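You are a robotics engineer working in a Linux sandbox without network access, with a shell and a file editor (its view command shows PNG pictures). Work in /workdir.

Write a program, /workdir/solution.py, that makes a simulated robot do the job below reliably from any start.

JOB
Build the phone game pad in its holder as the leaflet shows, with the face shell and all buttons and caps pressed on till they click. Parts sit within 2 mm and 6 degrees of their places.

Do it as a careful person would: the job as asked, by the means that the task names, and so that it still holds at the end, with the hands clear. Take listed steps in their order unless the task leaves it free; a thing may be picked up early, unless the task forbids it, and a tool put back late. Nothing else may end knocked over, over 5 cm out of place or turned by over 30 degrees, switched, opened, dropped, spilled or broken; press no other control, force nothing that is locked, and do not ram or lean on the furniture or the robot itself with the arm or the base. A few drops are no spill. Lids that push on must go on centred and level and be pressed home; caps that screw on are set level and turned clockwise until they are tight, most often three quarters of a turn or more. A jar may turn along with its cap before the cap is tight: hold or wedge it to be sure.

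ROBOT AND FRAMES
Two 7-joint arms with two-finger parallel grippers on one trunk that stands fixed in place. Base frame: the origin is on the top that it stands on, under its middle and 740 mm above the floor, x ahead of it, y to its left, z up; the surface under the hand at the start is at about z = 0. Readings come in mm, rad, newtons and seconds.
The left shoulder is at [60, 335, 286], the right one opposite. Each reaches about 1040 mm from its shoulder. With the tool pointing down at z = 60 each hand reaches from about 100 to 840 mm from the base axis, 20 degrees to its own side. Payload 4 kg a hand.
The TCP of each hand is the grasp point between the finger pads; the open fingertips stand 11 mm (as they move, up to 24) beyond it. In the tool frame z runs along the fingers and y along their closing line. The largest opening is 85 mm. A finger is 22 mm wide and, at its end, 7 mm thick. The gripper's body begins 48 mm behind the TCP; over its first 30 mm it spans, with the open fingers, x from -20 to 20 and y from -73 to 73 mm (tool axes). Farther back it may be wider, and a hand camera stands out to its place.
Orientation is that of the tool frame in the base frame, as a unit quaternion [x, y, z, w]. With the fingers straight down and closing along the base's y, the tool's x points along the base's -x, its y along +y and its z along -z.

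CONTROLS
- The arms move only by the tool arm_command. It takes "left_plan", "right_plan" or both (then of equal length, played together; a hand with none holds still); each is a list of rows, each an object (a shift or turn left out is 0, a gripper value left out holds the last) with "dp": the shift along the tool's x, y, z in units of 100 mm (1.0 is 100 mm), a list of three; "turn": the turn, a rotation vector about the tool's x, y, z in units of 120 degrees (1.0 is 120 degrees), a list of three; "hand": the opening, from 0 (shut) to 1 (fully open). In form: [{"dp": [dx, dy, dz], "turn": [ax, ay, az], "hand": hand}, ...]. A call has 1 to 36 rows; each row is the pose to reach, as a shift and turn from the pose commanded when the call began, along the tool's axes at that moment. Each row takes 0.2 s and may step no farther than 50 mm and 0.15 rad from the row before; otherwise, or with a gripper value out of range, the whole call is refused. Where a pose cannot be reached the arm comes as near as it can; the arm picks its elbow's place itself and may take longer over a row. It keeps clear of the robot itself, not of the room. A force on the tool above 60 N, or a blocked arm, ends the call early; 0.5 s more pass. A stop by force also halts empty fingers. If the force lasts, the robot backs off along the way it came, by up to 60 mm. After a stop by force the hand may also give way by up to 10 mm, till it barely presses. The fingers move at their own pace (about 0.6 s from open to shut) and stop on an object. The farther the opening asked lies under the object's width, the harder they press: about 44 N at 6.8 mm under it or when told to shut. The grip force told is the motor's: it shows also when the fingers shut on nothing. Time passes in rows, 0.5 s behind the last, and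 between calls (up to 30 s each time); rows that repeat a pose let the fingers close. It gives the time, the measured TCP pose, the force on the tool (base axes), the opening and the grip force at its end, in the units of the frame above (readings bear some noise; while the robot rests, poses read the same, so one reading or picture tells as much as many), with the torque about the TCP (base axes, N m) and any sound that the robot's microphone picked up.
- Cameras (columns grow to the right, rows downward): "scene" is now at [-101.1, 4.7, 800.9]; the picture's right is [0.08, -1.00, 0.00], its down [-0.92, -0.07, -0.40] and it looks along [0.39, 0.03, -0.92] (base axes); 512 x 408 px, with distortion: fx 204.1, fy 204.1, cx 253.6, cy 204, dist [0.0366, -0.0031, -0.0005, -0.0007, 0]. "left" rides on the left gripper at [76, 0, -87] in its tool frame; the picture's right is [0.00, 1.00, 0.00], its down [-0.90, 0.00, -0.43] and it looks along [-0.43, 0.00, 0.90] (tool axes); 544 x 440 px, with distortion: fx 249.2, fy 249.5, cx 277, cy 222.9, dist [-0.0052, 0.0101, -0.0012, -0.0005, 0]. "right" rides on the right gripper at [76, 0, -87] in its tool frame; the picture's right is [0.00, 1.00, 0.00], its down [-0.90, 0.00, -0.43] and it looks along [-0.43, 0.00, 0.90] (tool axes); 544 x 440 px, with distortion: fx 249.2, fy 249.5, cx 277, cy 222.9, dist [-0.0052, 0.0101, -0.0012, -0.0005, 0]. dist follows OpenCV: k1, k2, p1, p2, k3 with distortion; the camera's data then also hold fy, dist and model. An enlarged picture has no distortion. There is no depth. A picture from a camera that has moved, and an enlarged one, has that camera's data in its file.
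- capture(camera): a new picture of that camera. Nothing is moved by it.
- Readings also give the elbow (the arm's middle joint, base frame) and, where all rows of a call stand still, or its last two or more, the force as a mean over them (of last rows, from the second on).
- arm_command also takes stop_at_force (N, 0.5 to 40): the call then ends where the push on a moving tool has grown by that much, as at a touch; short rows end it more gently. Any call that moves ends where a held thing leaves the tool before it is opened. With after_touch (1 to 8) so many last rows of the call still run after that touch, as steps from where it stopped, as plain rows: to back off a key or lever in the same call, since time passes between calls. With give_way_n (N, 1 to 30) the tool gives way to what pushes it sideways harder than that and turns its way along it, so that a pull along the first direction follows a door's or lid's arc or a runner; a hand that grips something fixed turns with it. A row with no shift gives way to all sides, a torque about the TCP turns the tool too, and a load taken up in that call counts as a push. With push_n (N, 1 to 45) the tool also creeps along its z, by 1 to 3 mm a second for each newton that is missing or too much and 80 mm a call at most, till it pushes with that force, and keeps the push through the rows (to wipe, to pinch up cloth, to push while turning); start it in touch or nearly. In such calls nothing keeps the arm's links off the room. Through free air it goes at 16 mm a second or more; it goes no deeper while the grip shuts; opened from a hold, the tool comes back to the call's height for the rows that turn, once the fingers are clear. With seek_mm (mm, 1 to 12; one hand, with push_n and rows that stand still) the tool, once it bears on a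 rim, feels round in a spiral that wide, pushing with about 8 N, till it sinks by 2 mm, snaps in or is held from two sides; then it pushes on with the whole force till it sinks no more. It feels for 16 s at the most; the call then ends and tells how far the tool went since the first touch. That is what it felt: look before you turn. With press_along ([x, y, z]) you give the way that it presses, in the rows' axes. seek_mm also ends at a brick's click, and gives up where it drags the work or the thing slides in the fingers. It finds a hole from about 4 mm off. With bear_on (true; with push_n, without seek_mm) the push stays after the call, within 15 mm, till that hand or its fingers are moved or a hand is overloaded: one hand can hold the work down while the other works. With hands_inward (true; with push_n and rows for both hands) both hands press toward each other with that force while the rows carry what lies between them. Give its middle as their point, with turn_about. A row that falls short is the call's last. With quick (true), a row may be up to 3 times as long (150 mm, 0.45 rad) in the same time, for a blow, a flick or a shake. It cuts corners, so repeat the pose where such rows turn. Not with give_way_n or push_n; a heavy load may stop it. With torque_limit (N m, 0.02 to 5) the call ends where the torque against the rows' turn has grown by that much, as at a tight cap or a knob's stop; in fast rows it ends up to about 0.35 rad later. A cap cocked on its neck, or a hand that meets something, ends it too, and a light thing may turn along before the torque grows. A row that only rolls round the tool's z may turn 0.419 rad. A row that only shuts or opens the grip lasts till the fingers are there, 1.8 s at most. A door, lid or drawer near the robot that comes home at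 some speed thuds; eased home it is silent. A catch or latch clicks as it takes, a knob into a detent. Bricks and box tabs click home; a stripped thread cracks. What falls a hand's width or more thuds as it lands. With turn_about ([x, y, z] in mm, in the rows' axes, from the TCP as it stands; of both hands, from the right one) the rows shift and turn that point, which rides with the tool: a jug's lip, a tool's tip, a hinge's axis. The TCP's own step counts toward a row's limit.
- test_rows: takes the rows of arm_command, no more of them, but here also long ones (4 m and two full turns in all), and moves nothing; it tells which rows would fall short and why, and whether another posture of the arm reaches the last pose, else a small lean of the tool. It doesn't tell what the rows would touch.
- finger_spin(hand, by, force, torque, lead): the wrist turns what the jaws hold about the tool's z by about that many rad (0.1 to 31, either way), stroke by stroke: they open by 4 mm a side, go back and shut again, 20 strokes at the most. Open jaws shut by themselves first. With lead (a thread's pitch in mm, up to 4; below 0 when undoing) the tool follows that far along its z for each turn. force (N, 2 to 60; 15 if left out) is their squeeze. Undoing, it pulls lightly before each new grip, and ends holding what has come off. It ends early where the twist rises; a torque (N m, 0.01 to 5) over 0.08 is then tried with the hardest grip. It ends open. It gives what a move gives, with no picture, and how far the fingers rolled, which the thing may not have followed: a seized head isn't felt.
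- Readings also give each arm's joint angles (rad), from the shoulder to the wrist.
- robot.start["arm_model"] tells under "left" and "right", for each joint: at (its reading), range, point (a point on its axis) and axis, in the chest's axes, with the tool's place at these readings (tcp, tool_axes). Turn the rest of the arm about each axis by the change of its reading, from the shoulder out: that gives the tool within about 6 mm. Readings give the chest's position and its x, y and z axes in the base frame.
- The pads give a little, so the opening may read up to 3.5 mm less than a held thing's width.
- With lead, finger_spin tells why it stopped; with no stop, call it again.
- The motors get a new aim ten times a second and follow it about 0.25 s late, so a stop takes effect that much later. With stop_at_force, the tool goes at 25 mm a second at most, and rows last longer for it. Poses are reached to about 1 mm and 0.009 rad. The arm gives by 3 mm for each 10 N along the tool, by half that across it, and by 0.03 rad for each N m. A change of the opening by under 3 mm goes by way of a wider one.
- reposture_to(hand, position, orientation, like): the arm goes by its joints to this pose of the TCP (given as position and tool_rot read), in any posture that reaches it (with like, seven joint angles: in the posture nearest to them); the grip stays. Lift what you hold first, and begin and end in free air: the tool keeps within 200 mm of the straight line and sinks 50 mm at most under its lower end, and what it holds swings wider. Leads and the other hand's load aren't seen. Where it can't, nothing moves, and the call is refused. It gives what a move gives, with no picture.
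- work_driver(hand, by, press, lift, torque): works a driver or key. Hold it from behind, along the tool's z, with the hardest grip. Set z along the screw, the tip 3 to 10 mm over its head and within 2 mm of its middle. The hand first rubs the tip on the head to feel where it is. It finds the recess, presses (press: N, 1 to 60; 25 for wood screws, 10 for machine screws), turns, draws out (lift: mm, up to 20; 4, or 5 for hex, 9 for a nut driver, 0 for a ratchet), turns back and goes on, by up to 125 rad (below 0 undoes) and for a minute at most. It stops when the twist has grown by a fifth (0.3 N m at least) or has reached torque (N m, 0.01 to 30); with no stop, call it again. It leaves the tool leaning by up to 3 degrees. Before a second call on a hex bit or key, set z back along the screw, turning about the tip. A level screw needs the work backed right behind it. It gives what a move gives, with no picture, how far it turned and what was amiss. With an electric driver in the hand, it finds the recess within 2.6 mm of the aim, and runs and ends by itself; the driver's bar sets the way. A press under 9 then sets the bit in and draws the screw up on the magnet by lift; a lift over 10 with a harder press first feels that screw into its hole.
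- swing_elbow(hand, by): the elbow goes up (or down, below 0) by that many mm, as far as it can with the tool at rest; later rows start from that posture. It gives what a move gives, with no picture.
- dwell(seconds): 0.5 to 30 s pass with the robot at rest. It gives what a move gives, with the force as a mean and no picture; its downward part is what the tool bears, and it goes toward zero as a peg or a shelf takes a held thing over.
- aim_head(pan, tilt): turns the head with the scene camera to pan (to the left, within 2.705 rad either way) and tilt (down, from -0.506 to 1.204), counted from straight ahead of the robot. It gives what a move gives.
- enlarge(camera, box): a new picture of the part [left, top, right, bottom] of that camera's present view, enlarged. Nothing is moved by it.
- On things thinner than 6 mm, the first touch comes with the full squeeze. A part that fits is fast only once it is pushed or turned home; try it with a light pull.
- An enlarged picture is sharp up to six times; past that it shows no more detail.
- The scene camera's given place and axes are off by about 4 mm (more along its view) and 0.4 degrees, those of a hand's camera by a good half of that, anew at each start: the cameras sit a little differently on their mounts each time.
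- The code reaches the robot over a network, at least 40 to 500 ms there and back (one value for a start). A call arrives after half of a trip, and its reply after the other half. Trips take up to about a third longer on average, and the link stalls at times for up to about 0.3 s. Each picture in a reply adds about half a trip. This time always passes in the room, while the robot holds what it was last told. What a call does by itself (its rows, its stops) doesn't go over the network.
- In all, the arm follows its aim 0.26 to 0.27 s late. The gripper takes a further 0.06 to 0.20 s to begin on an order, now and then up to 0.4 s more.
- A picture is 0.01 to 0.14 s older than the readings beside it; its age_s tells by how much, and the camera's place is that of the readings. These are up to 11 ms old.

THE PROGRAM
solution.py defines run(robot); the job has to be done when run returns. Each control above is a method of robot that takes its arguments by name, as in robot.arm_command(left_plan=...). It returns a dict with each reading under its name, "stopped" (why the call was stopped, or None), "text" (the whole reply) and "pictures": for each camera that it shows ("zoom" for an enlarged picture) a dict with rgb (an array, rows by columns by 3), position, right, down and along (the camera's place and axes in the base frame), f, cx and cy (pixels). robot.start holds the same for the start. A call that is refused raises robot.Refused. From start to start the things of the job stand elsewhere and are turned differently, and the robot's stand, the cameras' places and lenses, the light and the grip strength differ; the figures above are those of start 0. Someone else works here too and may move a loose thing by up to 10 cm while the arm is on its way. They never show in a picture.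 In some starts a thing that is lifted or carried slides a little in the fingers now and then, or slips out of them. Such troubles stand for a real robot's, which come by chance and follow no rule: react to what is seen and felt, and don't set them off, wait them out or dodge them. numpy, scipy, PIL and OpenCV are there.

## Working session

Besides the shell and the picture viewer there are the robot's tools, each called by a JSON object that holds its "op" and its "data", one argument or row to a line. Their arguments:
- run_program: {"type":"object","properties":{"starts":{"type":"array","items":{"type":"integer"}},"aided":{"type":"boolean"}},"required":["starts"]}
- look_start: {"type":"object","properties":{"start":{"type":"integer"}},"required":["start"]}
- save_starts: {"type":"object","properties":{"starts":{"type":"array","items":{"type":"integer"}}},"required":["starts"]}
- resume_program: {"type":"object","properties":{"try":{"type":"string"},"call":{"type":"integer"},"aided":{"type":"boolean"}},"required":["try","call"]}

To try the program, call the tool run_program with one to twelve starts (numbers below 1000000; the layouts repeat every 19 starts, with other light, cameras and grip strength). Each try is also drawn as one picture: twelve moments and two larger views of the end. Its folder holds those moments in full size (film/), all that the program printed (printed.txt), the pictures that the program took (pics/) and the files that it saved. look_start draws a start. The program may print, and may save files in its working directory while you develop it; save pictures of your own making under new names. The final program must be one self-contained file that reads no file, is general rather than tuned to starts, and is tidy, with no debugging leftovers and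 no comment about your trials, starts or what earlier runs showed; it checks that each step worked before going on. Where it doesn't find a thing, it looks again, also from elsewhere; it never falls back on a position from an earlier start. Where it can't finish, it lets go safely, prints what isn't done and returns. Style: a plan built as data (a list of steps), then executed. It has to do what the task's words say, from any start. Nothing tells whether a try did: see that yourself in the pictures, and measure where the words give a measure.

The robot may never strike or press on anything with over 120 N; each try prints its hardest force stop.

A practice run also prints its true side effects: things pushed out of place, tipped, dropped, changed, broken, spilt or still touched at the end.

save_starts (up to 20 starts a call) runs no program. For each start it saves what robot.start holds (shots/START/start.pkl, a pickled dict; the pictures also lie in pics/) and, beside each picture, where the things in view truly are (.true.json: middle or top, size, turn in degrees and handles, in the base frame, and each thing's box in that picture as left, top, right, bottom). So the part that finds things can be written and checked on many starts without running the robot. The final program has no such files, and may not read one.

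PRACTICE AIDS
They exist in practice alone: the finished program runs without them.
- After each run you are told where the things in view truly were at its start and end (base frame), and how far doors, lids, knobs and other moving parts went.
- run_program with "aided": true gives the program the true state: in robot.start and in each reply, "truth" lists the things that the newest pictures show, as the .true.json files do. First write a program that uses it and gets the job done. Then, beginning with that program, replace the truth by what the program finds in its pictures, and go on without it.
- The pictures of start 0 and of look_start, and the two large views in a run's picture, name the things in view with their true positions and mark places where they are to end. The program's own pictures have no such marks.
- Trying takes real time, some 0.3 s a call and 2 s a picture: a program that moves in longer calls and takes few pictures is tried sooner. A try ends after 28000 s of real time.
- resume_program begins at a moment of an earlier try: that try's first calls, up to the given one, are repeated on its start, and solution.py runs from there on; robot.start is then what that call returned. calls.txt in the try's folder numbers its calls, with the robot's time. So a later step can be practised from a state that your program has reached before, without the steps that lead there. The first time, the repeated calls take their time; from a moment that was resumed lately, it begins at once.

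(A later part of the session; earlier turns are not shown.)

```bash
cd /workdir && cat src/c_vision.py
```

```text
# ---------------------------------------------------------------- seeing

class View:
    """An undistorted picture with its camera's pose."""

    def __init__(self, picture, correction=np.eye(4)):
        self.rgb = picture['rgb']
        self.told = np.eye(4)
        self.told[:3] = np.array([picture[k] for k in ('right', 'down', 'along', 'position')]).T
        self.camera = self.told @ correction
        self.f, self.centre = picture['f'], np.array([picture['cx'], picture['cy']])
        self.size = np.array(self.rgb.shape[1::-1])
        self.blockers = []

    @property
    def eye(self):
        return self.camera[:3, 3]

    def project(self, points):
        v = (points - self.eye) @ self.camera[:3, :3]
        return self.f * v[..., :2] / np.maximum(v[..., 2:], 1.0) + self.centre

    def shows(self, points, border=3):
        uv = self.project(points)
        seen = ((uv > border) & (uv < self.size - 1 - border)).all(-1)
        for solid in self.blockers:
            seen &= ~solid.hides(points, self.eye, 0.7)
        return seen

    def sample(self, uv, image):
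        uv = uv.astype(np.float32)
        return cv2.remap(image, uv[..., 0], uv[..., 1], cv2.INTER_LINEAR, borderMode=cv2.BORDER_REPLICATE)

    def smoothed(self, sigma):
        return cv2.GaussianBlur(self.rgb.astype(np.float32), (0, 0), sigma)

    def scale(self, point):
        """Pixels for each mm at this point."""
        return self.f / ((point - self.eye) @ self.camera[:3, 2])


def tints_of(rgb):
    log = np.log(np.float32(rgb) + 10)
    return np.stack([log[..., 1], log[..., 0] - log[..., 1], log[..., 2] - log[..., 1]], -1)


def likeness(tints, tint):
    """From 0 to 1: how well the tints match one, which glare may have made paler and brighter."""
    hue, seen = np.float32(tint[1:]) - NEUTRAL, tints[..., 1:] - NEUTRAL
    full = np.clip(seen @ hue / (hue @ hue + 1e-6), 0.45 if norm(hue) > 0.1 else 1.0, 1.3)
    off = norm(seen - full[..., None] * hue) / (0.045 + 0.12 * norm(hue))
    light = (tints[..., 0] - tint[0] - 0.5 * norm(hue) * np.maximum(1 - full, 0)) / (0.24 + 0.1 * norm(hue))
    return np.exp(-0.5 * (off ** 2 + light ** 2))


def visible_edges(view, shape, place):
    """The points and directions, in the shape's frame, of those edges that the view shows."""
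    edges = shape.edges
    eye = carry(inv(place), view.eye)
    ray = eye - edges[:, :3]
    one, other = ((side * ray).sum(1) > 0.06 * norm(ray) for side in (edges[:, 6:9], edges[:, 9:]))
    bend = (edges[:, 6:9] * edges[:, 9:]).sum(1)
    edges = edges[(one != other) | one & ((bend < 0.8) | (bend > 0.9999))]
    for solid in shape.solids:
        edges = edges[~solid.hides(edges[:, :3], eye)]
    edges = edges[view.shows(carry(place, edges[:, :3]))]
    return edges[:, :3], edges[:, 3:6]


def edge_maps(image):
    """For each of 16 directions a map, from 0 to 1, of the edges across it."""
    gx, gy = np.gradient(np.log(image + 15), axis=(0, 1))
    slopes = np.array([norm(gx * np.cos(a) + gy * np.sin(a)) for a in np.arange(16) * PI / 16])
    slopes = np.maximum(slopes - np.roll(slopes, 8, 0), 0)
    return [cv2.GaussianBlur((s / (s + 0.03)).astype(np.float32), (0, 0), 0.9) for s in slopes]


def map_for(along):
    """Which of the edge maps show edges that run in these directions."""
    return np.round((np.arctan2(along[:, 1], along[:, 0]) + PI / 2) * 16 / PI).astype(int) % 16


def search(view, shape, guess, reach, turn):
    """The upright pose, within this reach and turn of the guess, at which the edges match best."""
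    scale = view.scale(guess[:3, 3])
    grain = max(reach / 22, 0.3, 0.8 / scale)
    steps = int(reach / grain)
    half = int((shape.radius + 1.2 * shape.height) / grain) + steps + 4
    level = guess[2, 3] + shape.height
    axis = np.arange(-half, half + 1) * grain
    xs, ys = np.meshgrid(guess[0, 3] + axis, guess[1, 3] + axis, indexing='ij')
    uv = view.project(np.dstack([xs, ys, np.full_like(xs, level)]))
    maps = edge_maps(view.sample(uv, view.smoothed(max(0.6, 0.6 * grain * scale))))
    turn = min(turn, shape.period / 2)
    best = (guess, 0.0)
    for yaw in np.linspace(-turn, turn, 2 * int(np.ceil(turn * shape.radius / grain / 2)) + 1):
        place = guess @ pose(yaw=yaw)
        points, along = visible_edges(view, shape, place)
        if len(points) < len(shape.edges) / 8:
            continue
        ray, along = carry(place, points) - view.eye, along @ place[:3, :3].T
        flat = view.eye + ray * (level - view.eye[2]) / ray[:, 2:]
        cells = np.round((flat[:, :2] - guess[:2, 3]) / grain).astype(int) + half - steps
        cells = np.clip(cells, 0, 2 * (half - steps))
        total = sum(maps[b][i:i + 2 * steps + 1, j:j + 2 * steps + 1] for b, (i, j) in zip(map_for(along), cells))
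        i, j = np.unravel_index(total.argmax(), total.shape)
        if total[i, j] / len(points) > best[1]:
            best = (pose((i - steps) * grain, (j - steps) * grain) @ place, total[i, j] / len(points))
    return best


def edge_offsets(view, shape, place, reach):
    """Looks for the shape's edges in the picture, up to reach to either side of each.

    Gives the edges' points, their normals in the picture, the pixels found and a weight for each.
    """
    points, along = visible_edges(view, shape, place)
    if len(points) < 8:
        raise Trouble('the %s is out of view' % shape.name)
    uv = view.project(carry(place, points))
    tangent = view.project(carry(place, points + 0.3 * along)) - uv
    normal = tangent[:, ::-1] * [1, -1] / norm(tangent)[:, None]
    span = max(reach * view.scale(place[:3, 3]), 1.5)
    s = np.arange(-np.ceil(span) - 2, np.ceil(span) + 2.1, 0.5)
    image = view.smoothed(max(0.8, span / 7))
    across = uv[:, None] + s[:, None] * normal[:, None]
    profile = np.mean([view.sample(across + k * tangent[:, None], image) for k in (-1, 0, 1)], 0)
    slope = norm(profile[:, 2:] - profile[:, :-2])
    slope /= norm(profile.mean(1))[:, None] + 20
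    s = s[1:-1]
    peak = (slope[:, 1:-1] >= slope[:, :-2]) & (slope[:, 1:-1] > slope[:, 2:])
    k = (peak * slope[:, 1:-1] * np.exp(-(s[1:-1] / span) ** 2)).argmax(1) + 1
    before, top, after = (slope[np.arange(len(k)), k + d] for d in (-1, 0, 1))
    offset = s[k] + np.clip(0.25 * (before - after) / (before - 2 * top + after - 1e-9), -0.5, 0.5)
    weight = top ** 2 / (top ** 2 + 0.012 ** 2) * peak.any(1)
    return points, normal, uv + offset[:, None] * normal, weight


def solve(misfit, weight, spread, tolerance):
    """Robust least squares for small changes; spread is how large each change may be expected."""
    x = np.zeros(len(spread))
    now = misfit(x)
    slope = np.array([(misfit(d * 1e-3) - now) * 1e3 for d in np.diag(spread)]).T
    for _ in range(6):
        w = weight / (1 + ((now + slope @ x) / tolerance) ** 2) / tolerance ** 2
        x = -np.linalg.solve(slope.T @ (slope * w[:, None]) + np.eye(len(x)), slope.T @ (w * now))
    return x * spread


UPRIGHT = (3, 3, 0, 0, 0, 0.1)
FREE = (3, 3, 3, 0.1, 0.1, 0.1)


def fit(views, shape, place, spread=UPRIGHT, reaches=(1.2, 0.8, 0.5, 0.4), tolerance=0.35):
    """Fits the shape's pose to pictures; also gives the share of its edges found within the tolerance."""
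    def misfit(x):
        return np.concatenate([((view.project(carry(place @ twist(x), points)) - found) * normal).sum(1) / scale
                               for view, scale, (points, normal, found, _) in zip(views, scales, edges)])

    spread = np.array(spread) * [1, 1, 1, 1, 1, shape.period > 0]
    scales = [view.scale(place[:3, 3]) for view in views]
    for reach in reaches:
        edges = [edge_offsets(view, shape, place, reach) for view in views]
        weight = np.concatenate([e[3] for e in edges])
        change = solve(misfit, weight, spread, reach / 2)
        share = np.mean(weight * (np.abs(misfit(change)) < max(tolerance, 1.0 / min(scales))))
        place = place @ twist(change)
    return place, share


def recognise(view, shape, guess, reach, turn):
    """The pose of a shape that lies near the guess, or turned by half, and the share of its edges found.

    The right way round, its even spots look even and its marks are yellow.
    """
    found = []
    for half in (0, PI) if shape.period > PI else (0,):
        place, share = fit([view], shape, search(view, shape, guess @ pose(yaw=half), reach, turn)[0])
        greys = [view.sample(view.project(carry(place, points))[None], view.smoothed(1)).sum(-1) for points in shape.even]
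        marks = [tints_of(view.sample(view.project(carry(place, points))[None], view.rgb)) for _, points in shape.patches[1:]]
        doubt = 0.03 * half / PI + 3 * sum(grey.std() / grey.mean() for grey in greys) + sum(m[..., 2].mean() for m in marks)
        found.append((share - doubt, place, share))
    log('recognise', shape.name, [round(f[0], 2) for f in found])  #D
    return max(found, key=lambda f: f[0])[1:]


def calibrate(views, shape, place, freedom, doubt=0.1):
    """The correction of a camera's mount and the shape's pose, from views of a fixed thing.

    Also gives, for each view, the share of the edges that then lie where they should.
    """
    def best_fit(view):
        guesses = (search(view, shape, place @ pose(z=z), 25, 0.06)[0] for z in range(-12, 13, 3))
        return max((fit([view], shape, guess, FREE, (2, 2, 1.2, 0.8, 0.5)) for guess in guesses), key=lambda f: f[1])[0]

    def misfits(x):
        for view, (points, normal, found, _) in zip(views, edges):
            view.camera = view.told @ correction @ twist(x[:6])
            seen = view.project(carry(place @ twist(x[6:]), points))
            yield ((seen - found) * normal).sum(1) / view.scale(place[:3, 3])

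    correction, spread = np.eye(4), np.r_[4, 4, 6, 0.007, 0.007, 0.007, freedom]
    edges = [edge_offsets(view, shape, best_fit(view), 0.5) for view in views]
    for tolerance, reach in ((5, 0), (1, 0), (0.4, 0), (0.4, 1.2), (0.3, 0.8), (0.2, 0.5)):
        if reach:
            edges = [edge_offsets(view, shape, place, reach) for view in views]
        weights = [e[3] for e in edges]
        trusted = min(1, (tolerance / doubt) ** 2) * np.concatenate(weights)
        change = solve(lambda x: np.concatenate(list(misfits(x))), trusted, spread, tolerance)
        shares = [np.mean(weight * (np.abs(misfit) < 0.4)) for weight, misfit in zip(weights, misfits(change))]
        correction, place = correction @ twist(change[:6]), place @ twist(change[6:])
    return correction, place, np.array(shares)


def odds_of(view, shape, mat, point, known):
    """For each tint of the shape, a map of the log odds that a pixel shows it and not the surroundings.

    A colour belongs to the surroundings if the picture, without the known things, has more of it than
    the shape could account for. The odds are 0 where a known thing has the shape's colours.
    """
    def cells(tints):
        return tuple(np.clip((tints - [2.3, -2, -2]) / [0.1, 0.025, 0.025], 0, [33, 159, 159]).round().astype(int).T)

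    def density(tints, blur):
        counts = np.zeros((34, 160, 160), np.float32)
        np.add.at(counts, cells(tints), 1 / len(tints))
        return ndimage.gaussian_filter(counts, blur)

    def lit(tint):
        shade, full, mirror = grid(np.linspace(-1.1, 0.3, 15), np.linspace(0.35, 1.45, 30), np.linspace(0, 1, 5)).reshape(-1, 3).T
        hue = NEUTRAL + np.outer(full, tint[1:] - NEUTRAL) - np.outer(mirror * (1 if tint is SILVER else -0.5 * np.minimum(shade, 0)), NEUTRAL)
        return density(mat + np.c_[tint[0] + shade, hue], 1.2 + 2 * norm(tint[1:] - NEUTRAL))

    tints = tints_of(view.smoothed(1)).reshape(-1, 3)
    rest = tints[known.ravel() == 0]
    own = 2 * (shape.size * view.scale(point)) ** 2 / len(rest) / (2 * PI) ** 1.5
    usual = np.maximum(density(rest[::5], 1) - own * (not shape.large), 1e-5)
    if shape.large:
        usual = np.minimum(usual, 1e-4)
    usual += 0.3 * density(mat + np.outer(np.linspace(-1.2, 0.4, 17), [1, 0, 0]), 1)
    seen = cells(tints)
    odds = {tint: np.clip(np.log(lit(tint)[seen] / usual[seen] + 1e-9), -2, 2).reshape(known.shape)
            for tint in {piece.tint for piece in shape.pieces}}
    for plane in odds.values():
        alike = np.bincount(known[plane > 0], minlength=256) > 0.3 * np.bincount(known.ravel(), minlength=256)
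        plane[(known > 0) & alike[known] & (plane > 0)] = 0
    return odds


def painted(view, solids):
    """A map that shows solids, given with their numbers, from the lowest to the highest."""
    numbers = np.zeros(view.rgb.shape[:2], np.uint8)
    for number, solid in sorted(solids, key=lambda s: s[1].bounds[1][2]):
        cv2.fillConvexPoly(numbers, cv2.convexHull(np.int32(view.project(solid.corners).clip(-9999, 9999))), number)
    return numbers


def gather(views, shape, point, reach, solids):
    """The places, within reach of a point and outside the solids, where the views' odds agree best."""
    axis = np.arange(-reach, reach + 1, 2.0)
    cells = grid(point[0] + axis, point[1] + axis, np.arange(1, 56, 2.0))
    flat = cells.reshape(len(axis), -1, 3)
    odds = np.array([view.shows(flat) * view.sample(view.project(flat), np.max(list(view.odds.values()), 0)) for view in views])
    odds = (np.where(odds == 0, 0.7, odds).min(0).clip(0) * ((odds != 0).sum(0) > 1)).reshape(cells.shape[:3])
    for solid in solids:
        low, high = bounds_of(solid.corners, 1)
        near = ((cells > low) & (cells < high)).all(-1) & (odds > 0)
        odds[near] *= solid.distance(cells[near]) > 1
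    odds = ndimage.gaussian_filter(odds, np.array([1, 1, 0]) * shape.radius / 7 + 1)
    peaks = (odds > max(0.1, odds.max() / 3)) & (odds == ndimage.maximum_filter(odds, int(shape.size) + 2))
    log('gather', np.sort(odds[peaks])[::-1][:4], odds.max())  #D
    return cells[peaks][np.argsort(-odds[peaks])[:3]]


class Matcher:
    """Rates poses of a shape round a point by the colours and edges that a view shows there."""

    def __init__(self, view, shape, point, reach):
        self.view, self.shape = view, shape
        grain = max(0.5, shape.size / 25, 1 / view.scale(point))
        self.zoom, self.steps = grain * view.scale(point), int(1.6 * reach / grain)
        self.half, self.middle = int(1.4 * shape.size / grain) + 2, view.project(point)
        axis = np.arange(-self.half - self.steps, self.half + self.steps + 1)
        uv = self.middle + self.zoom * grid(axis, axis)
        maps = edge_maps(view.sample(uv, view.smoothed(0.5 * self.zoom)))
        for piece in shape.pieces:
            odds = view.sample(uv, cv2.GaussianBlur(view.odds[piece.tint], (0, 0), 0.7 * self.zoom))
            maps.append(np.minimum(odds, 4 * shape.area / grain ** 2 / ((odds > 0).sum() + 1)))
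        self.windows = sliding_window_view(np.array(maps), [2 * self.steps + 1] * 2, (1, 2))

    def rate(self, place, shifts):
        """The ratings of a pose, moved by each of the shifts."""
        view, shape = self.view, self.shape.tumbled
        points, along = visible_edges(view, shape, place)
        along = view.project(carry(place, points + along)) - view.project(carry(place, points))
        kinds, weights = map_for(along), np.full(len(points), 1 / (len(points) + 10))
        eye = carry(inv(place), view.eye)
        for k, piece in enumerate(shape.pieces):
            area = piece.faces[:, 3:] @ eye / norm(eye)
            seen = area > 0
            for other in shape.pieces:
                if other is not piece:
                    seen[seen] = ~other.hides(piece.faces[seen, :3], eye, 0)
            points, kinds = np.r_[points, piece.faces[seen, :3]], np.r_[kinds, np.full(seen.sum(), 16 + k)]
            weights = np.r_[weights, 0.2 * area[seen] / shape.area]
        cells = np.round((view.project(carry(place, points)) - self.middle) / self.zoom).astype(int) + self.half
        ratings = np.tensordot(np.float32(weights), self.windows[kinds, *np.clip(cells, 0, 2 * self.half).T], 1)
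        middle = carry(place, shape.middle)
        moves = (view.project(middle + shifts) - view.project(middle)) / self.zoom + self.steps
        return view.sample(moves[None, :, ::-1], ratings)[0]


def bevel_shows(views, shape, place):
    """Whether the upper end of a plain part that stands at this pose has a bevel round it."""
    def contrast(view, inset):
        points = edge[:, :3] - inset * edge[:, 6:9]
        uv, ahead = (view.project(carry(place, points + k * edge[:, 3:6])) for k in (0, 0.3))
        normal = (ahead - uv)[:, ::-1] * [1, -1] / norm(ahead - uv)[:, None]
        a, b = view.sample(np.array([uv - 0.6 * normal, uv + 0.6 * normal]), view.smoothed(0.7))
        return np.sqrt(norm(a - b) / (norm(a + b) / 2 + 20)).mean()

    edge = rim(shape.body.outline, shape.height, 1, gap=0.5)
    outer, inner = (max(np.mean([contrast(view, inset) for view in views]) for inset in insets)
                    for insets in ((0, 0.15), (1, 1.25, 1.5, 1.75)))
    log('bevel', (inner / outer) ** 2)  #D
    return inner > 0.62 * outer


def sidedness(view, shape, place):
    """How much a view speaks for a pose, by the stripe on the battery's top or the countersink in a rubber's underside."""
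    eye = carry(inv(place), view.eye)
    facing = eye[2] / norm(eye)
    if shape is BATTERY and facing > 0.2:
        tint, points = shape.patches[1]
        return 0.05 * view.sample(view.project(carry(place, points))[None], view.odds[tint]).mean()
    if shape is RUBBER and abs(facing) > 0.3:
        rings = np.array([spots(circle(radius), shape.height * (facing > 0)) for radius in np.linspace(3.5, 4.5, 9)])
        greys = np.log(view.sample(view.project(carry(place, rings)), view.smoothed(0.8)) + 10)
        return np.sign(facing) * max(0.08 - np.median(norm(greys[4:] - greys[:-4]).max(0)), -0.06)
    return 0.0


def attitude(views, shape, point):
    """The pose of a shape that lies anyhow near a point, and a rating of how well the views bear it out."""
    def best_shift(place, shifts):
        ratings = np.mean([matcher.rate(place, shifts) for matcher in matchers], 0)
        return ratings.max(), pose(*shifts[ratings.argmax()]) @ place

    def turned(place, turn):
        return place @ pose(*shape.middle) @ turn @ pose(*-shape.middle)

    def climbed(rating, place):
        for angle in np.array([0.4, 0.3, 0.2, 0.12]) / (1 + 2 * shape.large):
            turns = [twist([0, 0, 0, *axis]) for axis in angle * np.r_[np.eye(3), -np.eye(3)]]
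            rating, place = max([(rating, place)] + [best_shift(turned(place, turn), shifts / 2) for turn in turns], key=first)
        return rating, place

    def refined(place):
        try:
            place, share = fit(views, shape.tumbled, place, (3, 3, 3, 0.2, 0.2, 0.2), reaches, 0.2)
        except Trouble:
            return -1, place
        return (share + best_shift(place, np.zeros((1, 3)))[0]) / 2, place

    reach = 4 + (0.6 if shape.large else 0.3) * shape.size
    reaches = (5, 4, 3, 2, 2, 1.2, 0.8, 0.5) if shape.large else (2, 1.5, 1, 0.7, 0.5, 0.3)
    matchers = [Matcher(view, shape, point, reach) for view in views]
    axis = np.linspace(-reach, reach, 37 if shape.large else 23)
    shifts = grid(axis, axis, axis[np.abs(axis) < 22]).reshape(-1, 3)
    turns = np.arange(0, (shape.period or 0.1) - 0.01, PI / 4 if shape is CROSS else PI / 2)
    lies = [lean(tilt) @ pose(yaw=turn) for tilt in np.radians([55, 90, 130]) for turn in turns]
    lies = [(lie, yaw) for lie in lies for yaw in np.arange(20) * PI / 10] * (not shape.large)
    lies += [(lie, yaw) for lie in (np.eye(4), DOWN)[:2 - shape.large] for yaw in np.arange(0, shape.period or 0.1, 3.5 / shape.radius)]
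    found = sorted((best_shift(pose(*point, yaw) @ lie @ pose(*-shape.middle), shifts) for lie, yaw in lies), key=first)
    found = sorted((climbed(*f) for f in found[-12:]), key=first)
    rating, place = max((refined(place) for _, place in found[-7:]), key=first)
    flips = [pose(yaw=PI)] + [lean(PI), DOWN] * (not shape.large)
    rivals = [(rating, place)] + [refined(turned(place, flip)) for flip in flips]
    log('attitude', np.array([found[-1][0]] + [r[0] for r in rivals]))  #D
    rating, place = max(rivals, key=lambda r: r[0] + sum(sidedness(view, shape, r[1]) for view in views))
    if shape.plain and abs(place[2, 2]) > 0.94:
        x, y, z = carry(place, shape.middle) - shape.middle
        place = pose(x, y, z * (z > 3), yaw_of(place))
        if bevel_shows(views, shape, place):
            place = place @ shape.overturn
    return place, rating


AHEAD, BEHIND, ASIDE = 800, 60, 900
CELL_X, CELL_Y = np.mgrid[AHEAD:-BEHIND:-2, ASIDE:-ASIDE:-2] - 0.5


class Overhead(View):
    """Pictures taken from one place, joined into a view straight down with a pixel for each mm of table.

    Its maps have a cell for each 2 mm; free marks the cells in which the table is in plain sight.
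    """

    def __init__(self, views, hiding):
        x, y, z = views[0].eye
        rgb = np.zeros((AHEAD + BEHIND, 2 * ASIDE, 3), np.uint8)
        super().__init__({'rgb': rgb, 'right': (0, -1, 0), 'down': (-1, 0, 0), 'along': (0, 0, -1),
                          'position': (x, y, z), 'f': z, 'cx': ASIDE - y, 'cy': AHEAD - x})
        shown = np.zeros(rgb.shape[:2], bool)
        for view in views:
            lens = np.array([[view.f, 0, view.centre[0]], [0, view.f, view.centre[1]], [0, 0, 1]])
            mapping = lens @ view.camera[:3, :3].T @ [[0, -1, AHEAD - x], [-1, 0, ASIDE - y], [0, 0, -z]]
            source = np.dstack([view.rgb, np.pad(np.full(view.size[::-1] - 4, 255, np.uint8), 2)])
            flat = cv2.warpPerspective(source, mapping, rgb.shape[1::-1], flags=cv2.INTER_LINEAR | cv2.WARP_INVERSE_MAP)
            inside = flat[..., 3] == 255
            rgb[inside] = flat[inside, :3]
            shown |= inside
        self.tints = tints_of(cv2.resize(rgb, None, fx=0.5, fy=0.5, interpolation=cv2.INTER_AREA))
        self.free = shown[::2, ::2] & shown[1::2, 1::2]
        self.cover(hiding, 6)
        self.plain = None

    def silhouette(self, solids, margin):
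        mask = np.zeros(self.free.shape, np.uint8)
        for solid in solids:
            if solid.bounds[0][2] < self.eye[2] - 30:
                corners = np.minimum(solid.corners, [np.inf, np.inf, self.eye[2] - 30])
                cv2.fillConvexPoly(mask, cv2.convexHull(np.int32(self.project(corners) / 2)), 1)
        return cv2.dilate(mask, np.ones((margin + 1, margin + 1))) > 0

    def cover(self, solids, margin):
        self.free &= ~self.silhouette(solids, margin)

    def level(self, sure):
        """Takes the mat's colour and shading out of the tints; most of the sure cells show the mat."""
        usual = np.median(self.tints[self.free & sure], 0)
        off = cv2.blur(self.tints, (3, 3)) - usual
        self.plain = self.free & (norm(off[..., 1:]) < 0.055) & (np.abs(off[..., 0]) < 0.7)
        weight = np.float32(ndimage.binary_erosion(self.plain, iterations=2))[..., None]
        total = cv2.GaussianBlur(np.dstack([off * weight, weight]), (0, 0), 14)
        self.tints = self.tints - usual - total[..., :3] / (total[..., 3:] + 1e-3)

    def colour_match(self, shape, place):
        """How well the picture has the shape's colours at this pose."""
        matches = []
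        for tint, points in shape.patches:
            uv = (self.project(carry(place, points))[None] - 0.5) / 2
            matches.append(np.median(likeness(self.sample(uv, self.tints), tint)))
        return np.mean(matches)

    def blobs(self, shape, count):
        """Up to count places on the table at which the picture has the shape's main colour."""
        tint, points = shape.patches[0]
        alike = cv2.GaussianBlur(np.float32(likeness(self.tints, tint) * self.free), (0, 0), shape.radius / 6 + 0.5)
        peaks = np.argwhere((alike > 0.12) & (alike == ndimage.maximum_filter(alike, int(shape.radius) + 2)))
        cells = sorted(map(tuple, peaks), key=lambda c: -alike[c])[:count]
        rays = [np.array([CELL_X[cell], CELL_Y[cell], 0]) - self.eye for cell in cells]
        return [self.eye + ray * (1 - (shape.rest + points[0, 2]) / self.eye[2]) for ray in rays]

    def sightings(self, shape, count):
        """Up to count poses at which the shape may stand, each with a score from 0 to 1."""
        found = []
        for x, y, _ in self.blobs(shape, count):
            place, edges = search(self, shape, pose(x, y, shape.rest), 4 + 0.4 * shape.radius, PI)
            turns = (0, PI) if shape.period > PI and len(shape.patches) > 1 else (0,)
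            colour, turn = max((self.colour_match(shape, place @ pose(yaw=t)), t) for t in turns)
            found.append((edges * np.sqrt(colour), place @ pose(yaw=turn)))
        return found
```

```bash
cd /workdir && cat src/d_robot.py src/e_table.py
```

```text
# ---------------------------------------------------------------- the robot

WIDEST = 85.0
PATIENCE = 3000.0                 # the seconds after which the job is given up
MAST = [Prism(circle(52), 0, 70), box(-60, 62, -33, 33, 0, 135), rod((0, 0, 130), (-210, 0, 750), 24)]


def fingertip(width):
    """How far the fingertips stand beyond the TCP at this opening."""
    return min(23.8, np.sqrt(58.5 ** 2 - (width / 2 - 5) ** 2) - 34.2)


def skin(solid, gap):
    """Points all over the surface of a solid that is much like a box."""
    points = grid(*[np.linspace(a, b, int(np.ceil((b - a) / gap)) + 1) for a, b in zip(*solid.bounds)]).reshape(-1, 3)
    return np.unique(np.r_[points[np.abs(solid.distance(points)) < 0.01], solid.corners].round(3), axis=0)


Hand = namedtuple('Hand', 'solids fingers body')


@lru_cache(None)
def hand_model(width):
    """The hand at an opening, in the tool's frame: its solids, and points on fingers and body."""
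    tip, half = fingertip(width), width / 2
    knuckle = 58 + 15 * width / WIDEST
    fingers = [box(-11, 11, y, y + 7.3, tip - 36, tip) for y in (half, -half - 7.3)]
    fingers += [box(-7.5, 7.5, y, y + 6.4, tip - 36, tip - 5.6) for y in (half + 7.3, -half - 13.7)]
    links = [box(-14, 14, y, y + 24, -48, tip - 34) for y in (half, -half - 24)]
    body = [box(-20, 20, -knuckle, knuckle, -78, -42), Prism(rounded(102, 102, 30), -145, -78)]
    camera = [box(40, 92, -56, 56, -108, -74), box(36, 92, -25, 25, -150, -108)]
    return Hand(fingers + links + body, np.vstack([skin(s, 3.8) for s in fingers]),
                np.vstack([skin(s, 14) for s in links + body + camera]))


class Arm:
    """One arm with its hand and camera: what it can reach, and its moves."""

    def __init__(self, rig, side):
        self.rig, self.side = rig, side
        start = rig.robot.start
        model, chest = start['arm_model'][side], np.array(start['chest position'])
        self.zero, self.limits = np.array(model['at']), np.array(model['range'])
        self.pivots, self.axes = model['point'] + chest, model['axis'] / norm(model['axis'])[:, None]
        self.flange = np.eye(4)
        self.flange[:3] = np.c_[np.transpose(model['tool_axes']), model['tcp'] + chest]
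        self.base = self.pivots[0, :2]
        self.outward = np.sign(self.base[1])
        self.lens = View(start['pictures'][side])
        self.mount = inv(self.tool) @ self.lens.told       # the camera's pose in the tool's frame
        self.correction = np.eye(4)       # of the camera's place on its mount
        self.offset = np.eye(4)           # between the camera's told place and the tool's readings
        self.aim = self.tool              # the pose last commanded
        self.holder = None                # where this arm has the holder
        self.mat = None                   # the mat's colour in its camera
        self.parked = self.joints

    def read(self, name):
        return np.array(self.rig.readings[self.side + '_' + name], float)

    @property
    def tool(self):
        place = np.eye(4)
        place[:3] = np.c_[Rotation.from_quat(self.read('tool_rot')).as_matrix(), self.read('position')]
        return place

    @property
    def joints(self):
        return self.read('joint angles')

    @property
    def width(self):
        return float(np.clip(self.read('grip_width'), 0, WIDEST))

    def forward(self, joints):
        """The tool's pose, and the joints' pivots and axes, in a posture."""
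        place, pivots, axes = np.eye(4), [], []
        for pivot, axis, angle in zip(self.pivots, self.axes, joints - self.zero):
            pivots.append(carry(place, pivot))
            axes.append(place[:3, :3] @ axis)
            turn = twist([0, 0, 0, *axis * angle])
            turn[:3, 3] = pivot - carry(turn, pivot)
            place = place @ turn
        return place @ self.flange, np.array(pivots), np.array(axes)

    def may_reach(self, target):
        """Whether the wrist would be neither too near the shoulder nor too far from it."""
        return 235 < norm(carry(target, [0, 0, -310]) - [*self.base, self.pivots[1, 2]]) < 725

    def bearing(self, point):
        """The direction in which a point lies from the arm's base."""
        return np.arctan2(point[1] - self.base[1], point[0] - self.base[0])

    def posture(self, target):
        """The joint angles that reach a pose with the elbow up, or None."""
        if not self.may_reach(target):
            return None
        bearing = self.bearing(carry(target, [0, 0, -310]))
        sense = -self.outward
        joints = np.array([sense * bearing, 0.4, 0, 1.9, 0, 0.9, sense * wrap(yaw_of(target) - bearing)])
        for _ in range(25):
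            tool, pivots, axes = self.forward(joints)
            error = np.r_[(target - tool)[:3, 3] / 300, untwist(target @ inv(tool))[3:], -joints[2]]
            if np.abs(error).max() < 3e-4:
                if np.cos(joints[4]) < 0:
                    joints[4:] = joints[4] + PI, -joints[5], joints[6] + PI
                joints[4:] = wrap(joints[4:])
                inside = (joints > self.limits[:, 0] + 0.02) & (joints < self.limits[:, 1] - 0.02)
                return joints if inside.all() and abs(joints[6]) < 2.9 else None
            slope = np.r_[np.cross(axes, tool[:3, 3] - pivots).T / 300, axes.T, np.eye(7)[2:3]]
            change = np.linalg.solve(slope.T @ slope + 1e-5 * np.eye(7), slope.T @ error)
            joints += change / max(1, np.abs(change).max() / 0.5)
        return None

    def bones(self, joints):
        """The tool's pose, and the ends of the links: base, shoulder, elbow, wrist and hand."""
        tool, pivots, _ = self.forward(joints)
        ends = [[*self.base, 0], [*self.base, pivots[1, 2]], pivots[3], pivots[5], carry(tool, [0, 0, -175])]
        return tool, np.array(ends)

    def solids(self, joints):
        """The links from the base on, and the hand, in a posture."""
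        tool, ends = self.bones(joints)
        links = [rod(a, b, radius, 0.9 * radius) for a, b, radius in zip(ends, ends[1:], (47, 56, 52, 47))]
        return links + [s.at(tool) for s in hand_model(round(self.width)).solids]

    def command(self, name, **arguments):
        try:
            return self.rig.call(name, **arguments)
        finally:
            self.aim = self.tool

    def send(self, poses, width=None, **options):
        """Runs one call through the poses; tells why it ended early, if it did."""
        back = inv(self.aim)
        rows = [{'dp': (v[:3] / 100).tolist(), 'turn': (v[3:] / np.radians(120)).tolist()}
                for v in (untwist(back @ p) for p in poses)]
        if width is not None:
            rows[0]['hand'] = float(np.clip(width / WIDEST, 0, 1))
        reply = self.command('arm_command', **{self.side + '_plan': rows}, **options)
        if any('out of reach' in key for key in reply):
            raise Trouble('the %s arm falls short' % self.side)
        if not reply['stopped'] and 'push_n' not in options:
            self.aim = between(poses[-1], self.tool, 0.3)
        return reply['stopped']

    def way(self, target, step):
        """The poses on the straight way to a target."""
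        change = untwist(inv(self.aim) @ target)
        count = int(np.clip(np.ceil(max(norm(change[:3]) / step, norm(change[3:]) / 0.1)), 1, 36))
        return [between(self.aim, target, (k + 1) / count) for k in range(count)]

    def move(self, target, step=20, width=None):
        stopped = self.send(self.way(target, step), width)
        if stopped:
            raise Trouble('the %s arm stopped: %s' % (self.side, stopped))

    def settle(self, target, within=0.4):
        """Moves to a pose and corrects the level error that is left."""
        for _ in range(4):
            self.move(target)
            if apart(self.tool, target) < within:
                break

    def feel(self, target, force, step=3):
        """Moves toward a pose till the push has grown by the force; tells whether it has."""
        return bool(self.send(self.way(target, step), stop_at_force=force))

    def seek(self):
        """Feels round for the place at which the held thing sinks in."""
        self.send([self.aim] * 2, push_n=10, seek_mm=3)

    def open_to(self, width):
        self.send([self.aim], width)

    def swing(self, joints, target):
        """Goes by the joints to a posture and its pose, in stages if the robot refuses it at one go."""
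        try:
            reply = self.command('reposture_to', hand=self.side, position=target[:3, 3].tolist(), like=joints.tolist(),
                                 orientation=Rotation.from_matrix(target[:3, :3]).as_quat().tolist())
        except Refusal:
            halfway = (self.joints + joints) / 2
            log('refused', self.joints, joints)  #D
            if np.abs(joints - halfway).max() < 0.15:
                raise
            self.swing(halfway, self.forward(halfway)[0])
            return self.swing(joints, target)
        if reply['stopped']:
            raise Trouble('the %s arm stopped: %s' % (self.side, reply['stopped']))

    def sight(self, tool):
        """The view that the camera would have with the tool at a pose."""
        view = copy(self.lens)
        view.camera = tool @ self.mount
        view.blockers = [s.at(tool) for s in hand_model(round(self.width)).solids]
        return view

    def look(self, points):
        """An enlarged picture of these points."""
        sight = self.sight(self.tool)
        view = View(self.rig.enlarge(self.side, sight, points))
        view.camera = self.offset @ view.told @ self.correction
        view.blockers = sight.blockers
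        RECORD.append((self.side, self.tool, self.width, cv2.imencode('.jpg', view.rgb, [1, 95, cv2.IMWRITE_JPEG_SAMPLING_FACTOR, cv2.IMWRITE_JPEG_SAMPLING_FACTOR_444])[1], view.told, view.camera, view.f, view.centre))  #D
        return view


KEYS = {'truth', 'left_mean force', 'right_mean force'}  #D


class Rig:
    """The whole robot, with its newest readings."""

    def __init__(self, robot):
        self.robot, self.readings = robot, dict(robot.start)
        self.arms = [Arm(self, 'left'), Arm(self, 'right')]
        self.sounds = []
        self.deadline = robot.start['clock'] + PATIENCE
        KEYS.update(robot.start)  #D

    def call(self, name, **arguments):
        if self.readings['clock'] > self.deadline:
            raise Overdue('the job takes too long')
        try:
            reply = getattr(self.robot, name)(**arguments)
        except self.robot.Refused as refusal:
            raise Refusal('%s was refused: %s' % (name, refusal))
        self.readings.update(reply)
        self.sounds += re.findall('snap|pop', str(reply.get('heard', '')))
        self.calls = getattr(self, 'calls', 0) + 1  #D
        news = {k: reply[k] for k in set(reply) - KEYS if not any(w in k for w in ('joints allow', 'times; it has', 'stopped (', 'stopped in row', 'taken'))}  #D
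        if news:  #D
            log('>>', news)  #D
        if reply['stopped'] and 'as much as was asked' not in reply['stopped']:  #D
            log('>> stopped', reply['stopped'][:250])  #D
        if 'left the tool' in (reply['stopped'] or ''):
            raise Slip('the part slipped out of the fingers')
        return reply

    def other(self, arm):
        return self.arms[arm is self.arms[0]]

    def enlarge(self, camera, view, points):
        """The enlarged picture of that part of a camera's view in which the points lie."""
        uv = np.clip(view.project(points), 0, view.size)
        zoom = np.clip(((uv.max(0) - uv.min(0) + 12) / view.size).max(), 1 / 6, 1)
        half = view.size * zoom / 2
        middle = np.clip((uv.min(0) + uv.max(0)) / 2, half, view.size - half)
        frame = [int(round(v)) for v in (*middle - half, *middle + half)]
        return self.call('enlarge', camera=camera, box=frame)['pictures']['zoom']


# ---------------------------------------------------------------- the table

@dataclass(eq=False)
class Thing:
    shape: Shape
    place: np.ndarray
    astray: bool = False          # it has toppled, lies on something or is hemmed in
    doubtful: bool = False        # it may have toppled, and has to be looked at from several sides

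    @property
    def body(self):
        return self.shape.body.at(self.place)

    @property
    def middle(self):
        return carry(self.place, self.shape.middle)

    def solids(self, finely):
        shape = self.shape
        solids = shape.floor + shape.solids if finely else [shape.body] + [s for s in shape.solids if s.high > shape.height]
        return [solid.at(self.place) for solid in solids]

    def overlaps(self, other):
        """Whether the two could not both lie where they are thought to."""
        def intrudes(a, b):
            middle = carry(inv(b.place), a.place[:3, 3]) * [1, 1, 0] + [0, 0, 1]
            return b.shape.body.distance(middle) < a.shape.spans[0].width / 2 - 1
        twins = self.shape is other.shape and apart(self.place, other.place) < 15
        return twins or intrudes(self, other) or intrudes(other, self)


def largest(marks):
    """The largest connected run or patch of the marks."""
    labels, count = ndimage.label(marks)
    if not count:
        raise Trouble('the head camera does not show the work place')
    return labels == np.bincount(labels[marks]).argmax()


def footprints(solids, margin):
    """The cells of the table that lie under these solids or within the margin."""
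    mask = np.zeros(CELL_X.shape, np.uint8)
    for solid in solids:
        cells = ((ASIDE, AHEAD) - solid.corners[:, 1::-1]) / 2
        cv2.fillConvexPoly(mask, cv2.convexHull(np.int32(cells)), 1)
    return cv2.dilate(mask, np.ones((margin + 1, margin + 1))) > 0


class Table:
    """What is known of the work place, at first from a view of the head camera."""

    def __init__(self, view):
        self.mat = self.find_mat(view)
        back, left = CELL_X[self.mat].max(), CELL_Y[self.mat].max()
        walls = [box(back + 15, 2000, -2000, 2000, 0, 2000), box(-2000, 2000, left + 15, 2000, 0, 2000)]
        self.tall = MAST + walls + [self.find_leaflet(view)]
        self.holder = self.find_holder(view)
        self.rests = {}           # for the shapes that come on a stand, its solids
        self.loose = []
        self.built = {}           # for each step done, its part's pose in the holder's frame
        self.checked = set()      # the steps whose parts are known to sit as they should
        self.mistaken = []        # sightings that a closer look did not bear out
        self.traces = {}          # for each shape of which a part may have toppled, where that was last seen
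        self.unseen = self.mat.copy()

    @staticmethod
    def find_mat(view):
        near = (CELL_X > 0) & (CELL_X < 650)
        view.level(near & (CELL_X < 450) & (np.abs(CELL_Y) < 350))
        across = (view.plain & near).sum(0) > 0.25 * (view.free & near).sum(0) + 3
        across = largest(ndimage.binary_closing(ndimage.binary_opening(across, iterations=5), iterations=15))
        along = largest(view.plain[:, across].sum(1) > 0.15 * view.free[:, across].sum(1))
        return along[:, None] & across

    def find_leaflet(self, view):
        """A solid round the leaflet, which leans back from its foot."""
        paper = np.pad(view.tints[..., 0] > 0.2, ((1, 0), (0, 0)), constant_values=True)
        paper = ndimage.binary_fill_holes(paper)[1:] & self.mat & (CELL_X > 350)
        paper = ndimage.maximum_filter(largest(ndimage.minimum_filter(paper, 41)), 41)
        cells = np.c_[CELL_X[paper], CELL_Y[paper]]
        left, right = (cells[(cells @ (-1, side)).argmax()] for side in (0.5, -0.5))
        (dx, dy), half = left - right, norm(left - right) / 2 + 3
        upright = pose(*(left + right) / 2, 0, np.arctan2(-dx, dy)) @ twist([0, 0, 0, PI / 2, 0, 0])
        return Prism(np.array([(-3, 0), (195, 0), (195, 270), (125, 270)]), -half, half).at(upright)

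    @staticmethod
    def find_holder(view):
        """The holder's pose; its side for the thumb sticks faces the robot."""
        score, place = max(view.sightings(HOLDER, 3), key=lambda s: s[0], default=(0, None))
        if score < 0.3:
            raise Trouble('the holder is not seen')
        return pose(*place[:2, 3], 0, wrap(yaw_of(place) + PI / 2, PI) - PI / 2)

    @property
    def stands(self):
        return sum(self.rests.values(), [])

    def fixed(self, finely=False):
        pad = [s for step, place in self.built.items() for s in Thing(step.shape, self.holder @ place).solids(finely)]
        return self.tall + pad + [s.at(self.holder) for s in [HOLDER.body] + HOLDER.solids]

    def solids(self, but=None):
        """All solids but those of one thing; if that is astray, they follow the shapes closely."""
        finely = but is not None and but.astray
        loose = [s for thing in self.loose if thing is not but for s in thing.solids(finely and thing.shape.large)]
        return self.fixed(finely) + self.stands + loose

    def seat(self, step):
        """A step's seat in the holder's frame."""
        return next((place for done, place in self.built.items() if done.shape is step.onto), np.eye(4)) @ step.seat

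    def pending(self):
        return [step for step in PLAN if step not in self.built]

    def undone(self):
        return [step for step in PLAN if step not in self.checked]

    def has(self, thing):
        """Whether a part of this shape is known to be there already."""
        known = self.loose + [Thing(step.shape, self.holder @ place) for step, place in self.built.items()]
        return any(other.shape is thing.shape and norm(other.middle - thing.middle) < 5 for other in known)

    def seats(self, thing, step):
        """Whether a thing lies in a step's seat, though maybe not pressed home."""
        off = inv(self.holder @ self.seat(step)) @ thing.place
        turn = wrap(yaw_of(off), thing.shape.period) if thing.shape.period else 0
        return (thing.shape is step.shape and norm(off[:2, 3]) < 1.6 and abs(turn) < 0.1
                and abs(off[2, 3]) < 1.5 + 3 * (step.press > 0) and tilt_of(off) < 0.01 + 1.5 / thing.shape.radius)

    def shake(self):
        """Counts the parts that lie open and loose on the pad as not checked."""
        self.checked -= {*takewhile(lambda step: not (step.press or step.shape.large), reversed(self.built))}

    def missing(self):
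        return Counter(step.shape for step in self.pending()) - Counter(thing.shape for thing in self.loose)

    def distractions(self):
        """The known solids that could be taken for a lost part, numbered from 1, and with 0 those that may hide them."""
        pad = [Thing(step.shape, self.holder @ place) for step, place in self.built.items()]
        solids = [thing.body for thing in self.loose + [thing for thing in pad if not thing.shape.large]]
        solids += MAST[:2] + self.tall[-1:] + self.stands + [wall.at(self.holder) for wall in HOLDER.solids]
        return [*enumerate(solids, 1)] + [(0, s.at(thing.place)) for thing in pad if thing.shape.large for s in thing.shape.floor]

    def thing_at(self, shape, place):
        """The thing for a pose that was found from several sides."""
        lowest, middle = carry(place, shape.points)[:, 2].min(), carry(place, shape.middle)
        on_stand = shape.rest and abs(lowest - shape.rest) < 3 and clearance(middle[None], self.rests.get(shape, []), 12) < 12
        on_mat = lowest < (1.5 if clearance(middle[None], self.stands, shape.radius) < shape.radius else 3.5)
        if tilt_of(place) < (0.05 if shape.large else 0.35) and (on_mat or on_stand):
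            return Thing(shape, pose(*middle[:2], shape.rest if on_stand else 0, yaw_of(place)))
        return Thing(shape, pose(z=-lowest if on_mat and lowest < 2 else 0) @ place, astray=True)

    def find_parts(self, view):
        """Adds those of the missing parts that the view shows, the large ones and those on stands first."""
        view.free &= self.mat
        view.cover(self.fixed(), 2)
        if view.free.sum() < 500:
            return
        self.unseen &= ~ndimage.binary_erosion(view.free, iterations=5)
        view.level(view.free)
        for early in (True, False):
            view.cover([thing.body for thing in self.loose] + ([] if early else self.stands), 4)
            found = [(score, Thing(shape, place, doubtful=shape in self.traces))
                     for shape, count in self.missing().items() if (shape.large or shape.rest > 0) == early
                     for score, place in view.sightings(shape, count + 5)]
            for score, thing in sorted(found, key=lambda f: -f[0]):
                known = self.loose + [t for t in self.mistaken if t.shape is thing.shape]
                if score > 0.4 and self.missing()[thing.shape] and not any(thing.overlaps(t) for t in known):
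                    self.loose.append(thing)
            self.note_stands()

    def note_stands(self):
        """The board comes on two ribs and the rubbers on two rails; these stay when the parts are taken."""
        board, rubbers = ([t.place for t in self.loose if t.shape is s and t.place[2, 3] == s.rest] for s in (BOARD, RUBBER))
        for place in board:
            ribs = [box(x - 3, x + 3, -23, 23, -8, 0) for x in (-36, 36)]
            self.rests[BOARD] = [s.at(place) for s in [box(-65, 65, -25, 25, -11, -8)] + ribs]
        if len(rubbers) == 2 and apart(*rubbers) < 90:
            middle, (dx, dy) = (rubbers[0] + rubbers[1])[:2, 3] / 2, (rubbers[0] - rubbers[1])[:2, 3]
            rails = [box(-53, 53, y - 3, y + 3, 3, 11) for y in (-10, 10)]
            self.rests[RUBBER] = [s.at(pose(*middle, 0, np.arctan2(dy, dx))) for s in [box(-56, 56, -18, 18, 0, 3)] + rails]
```

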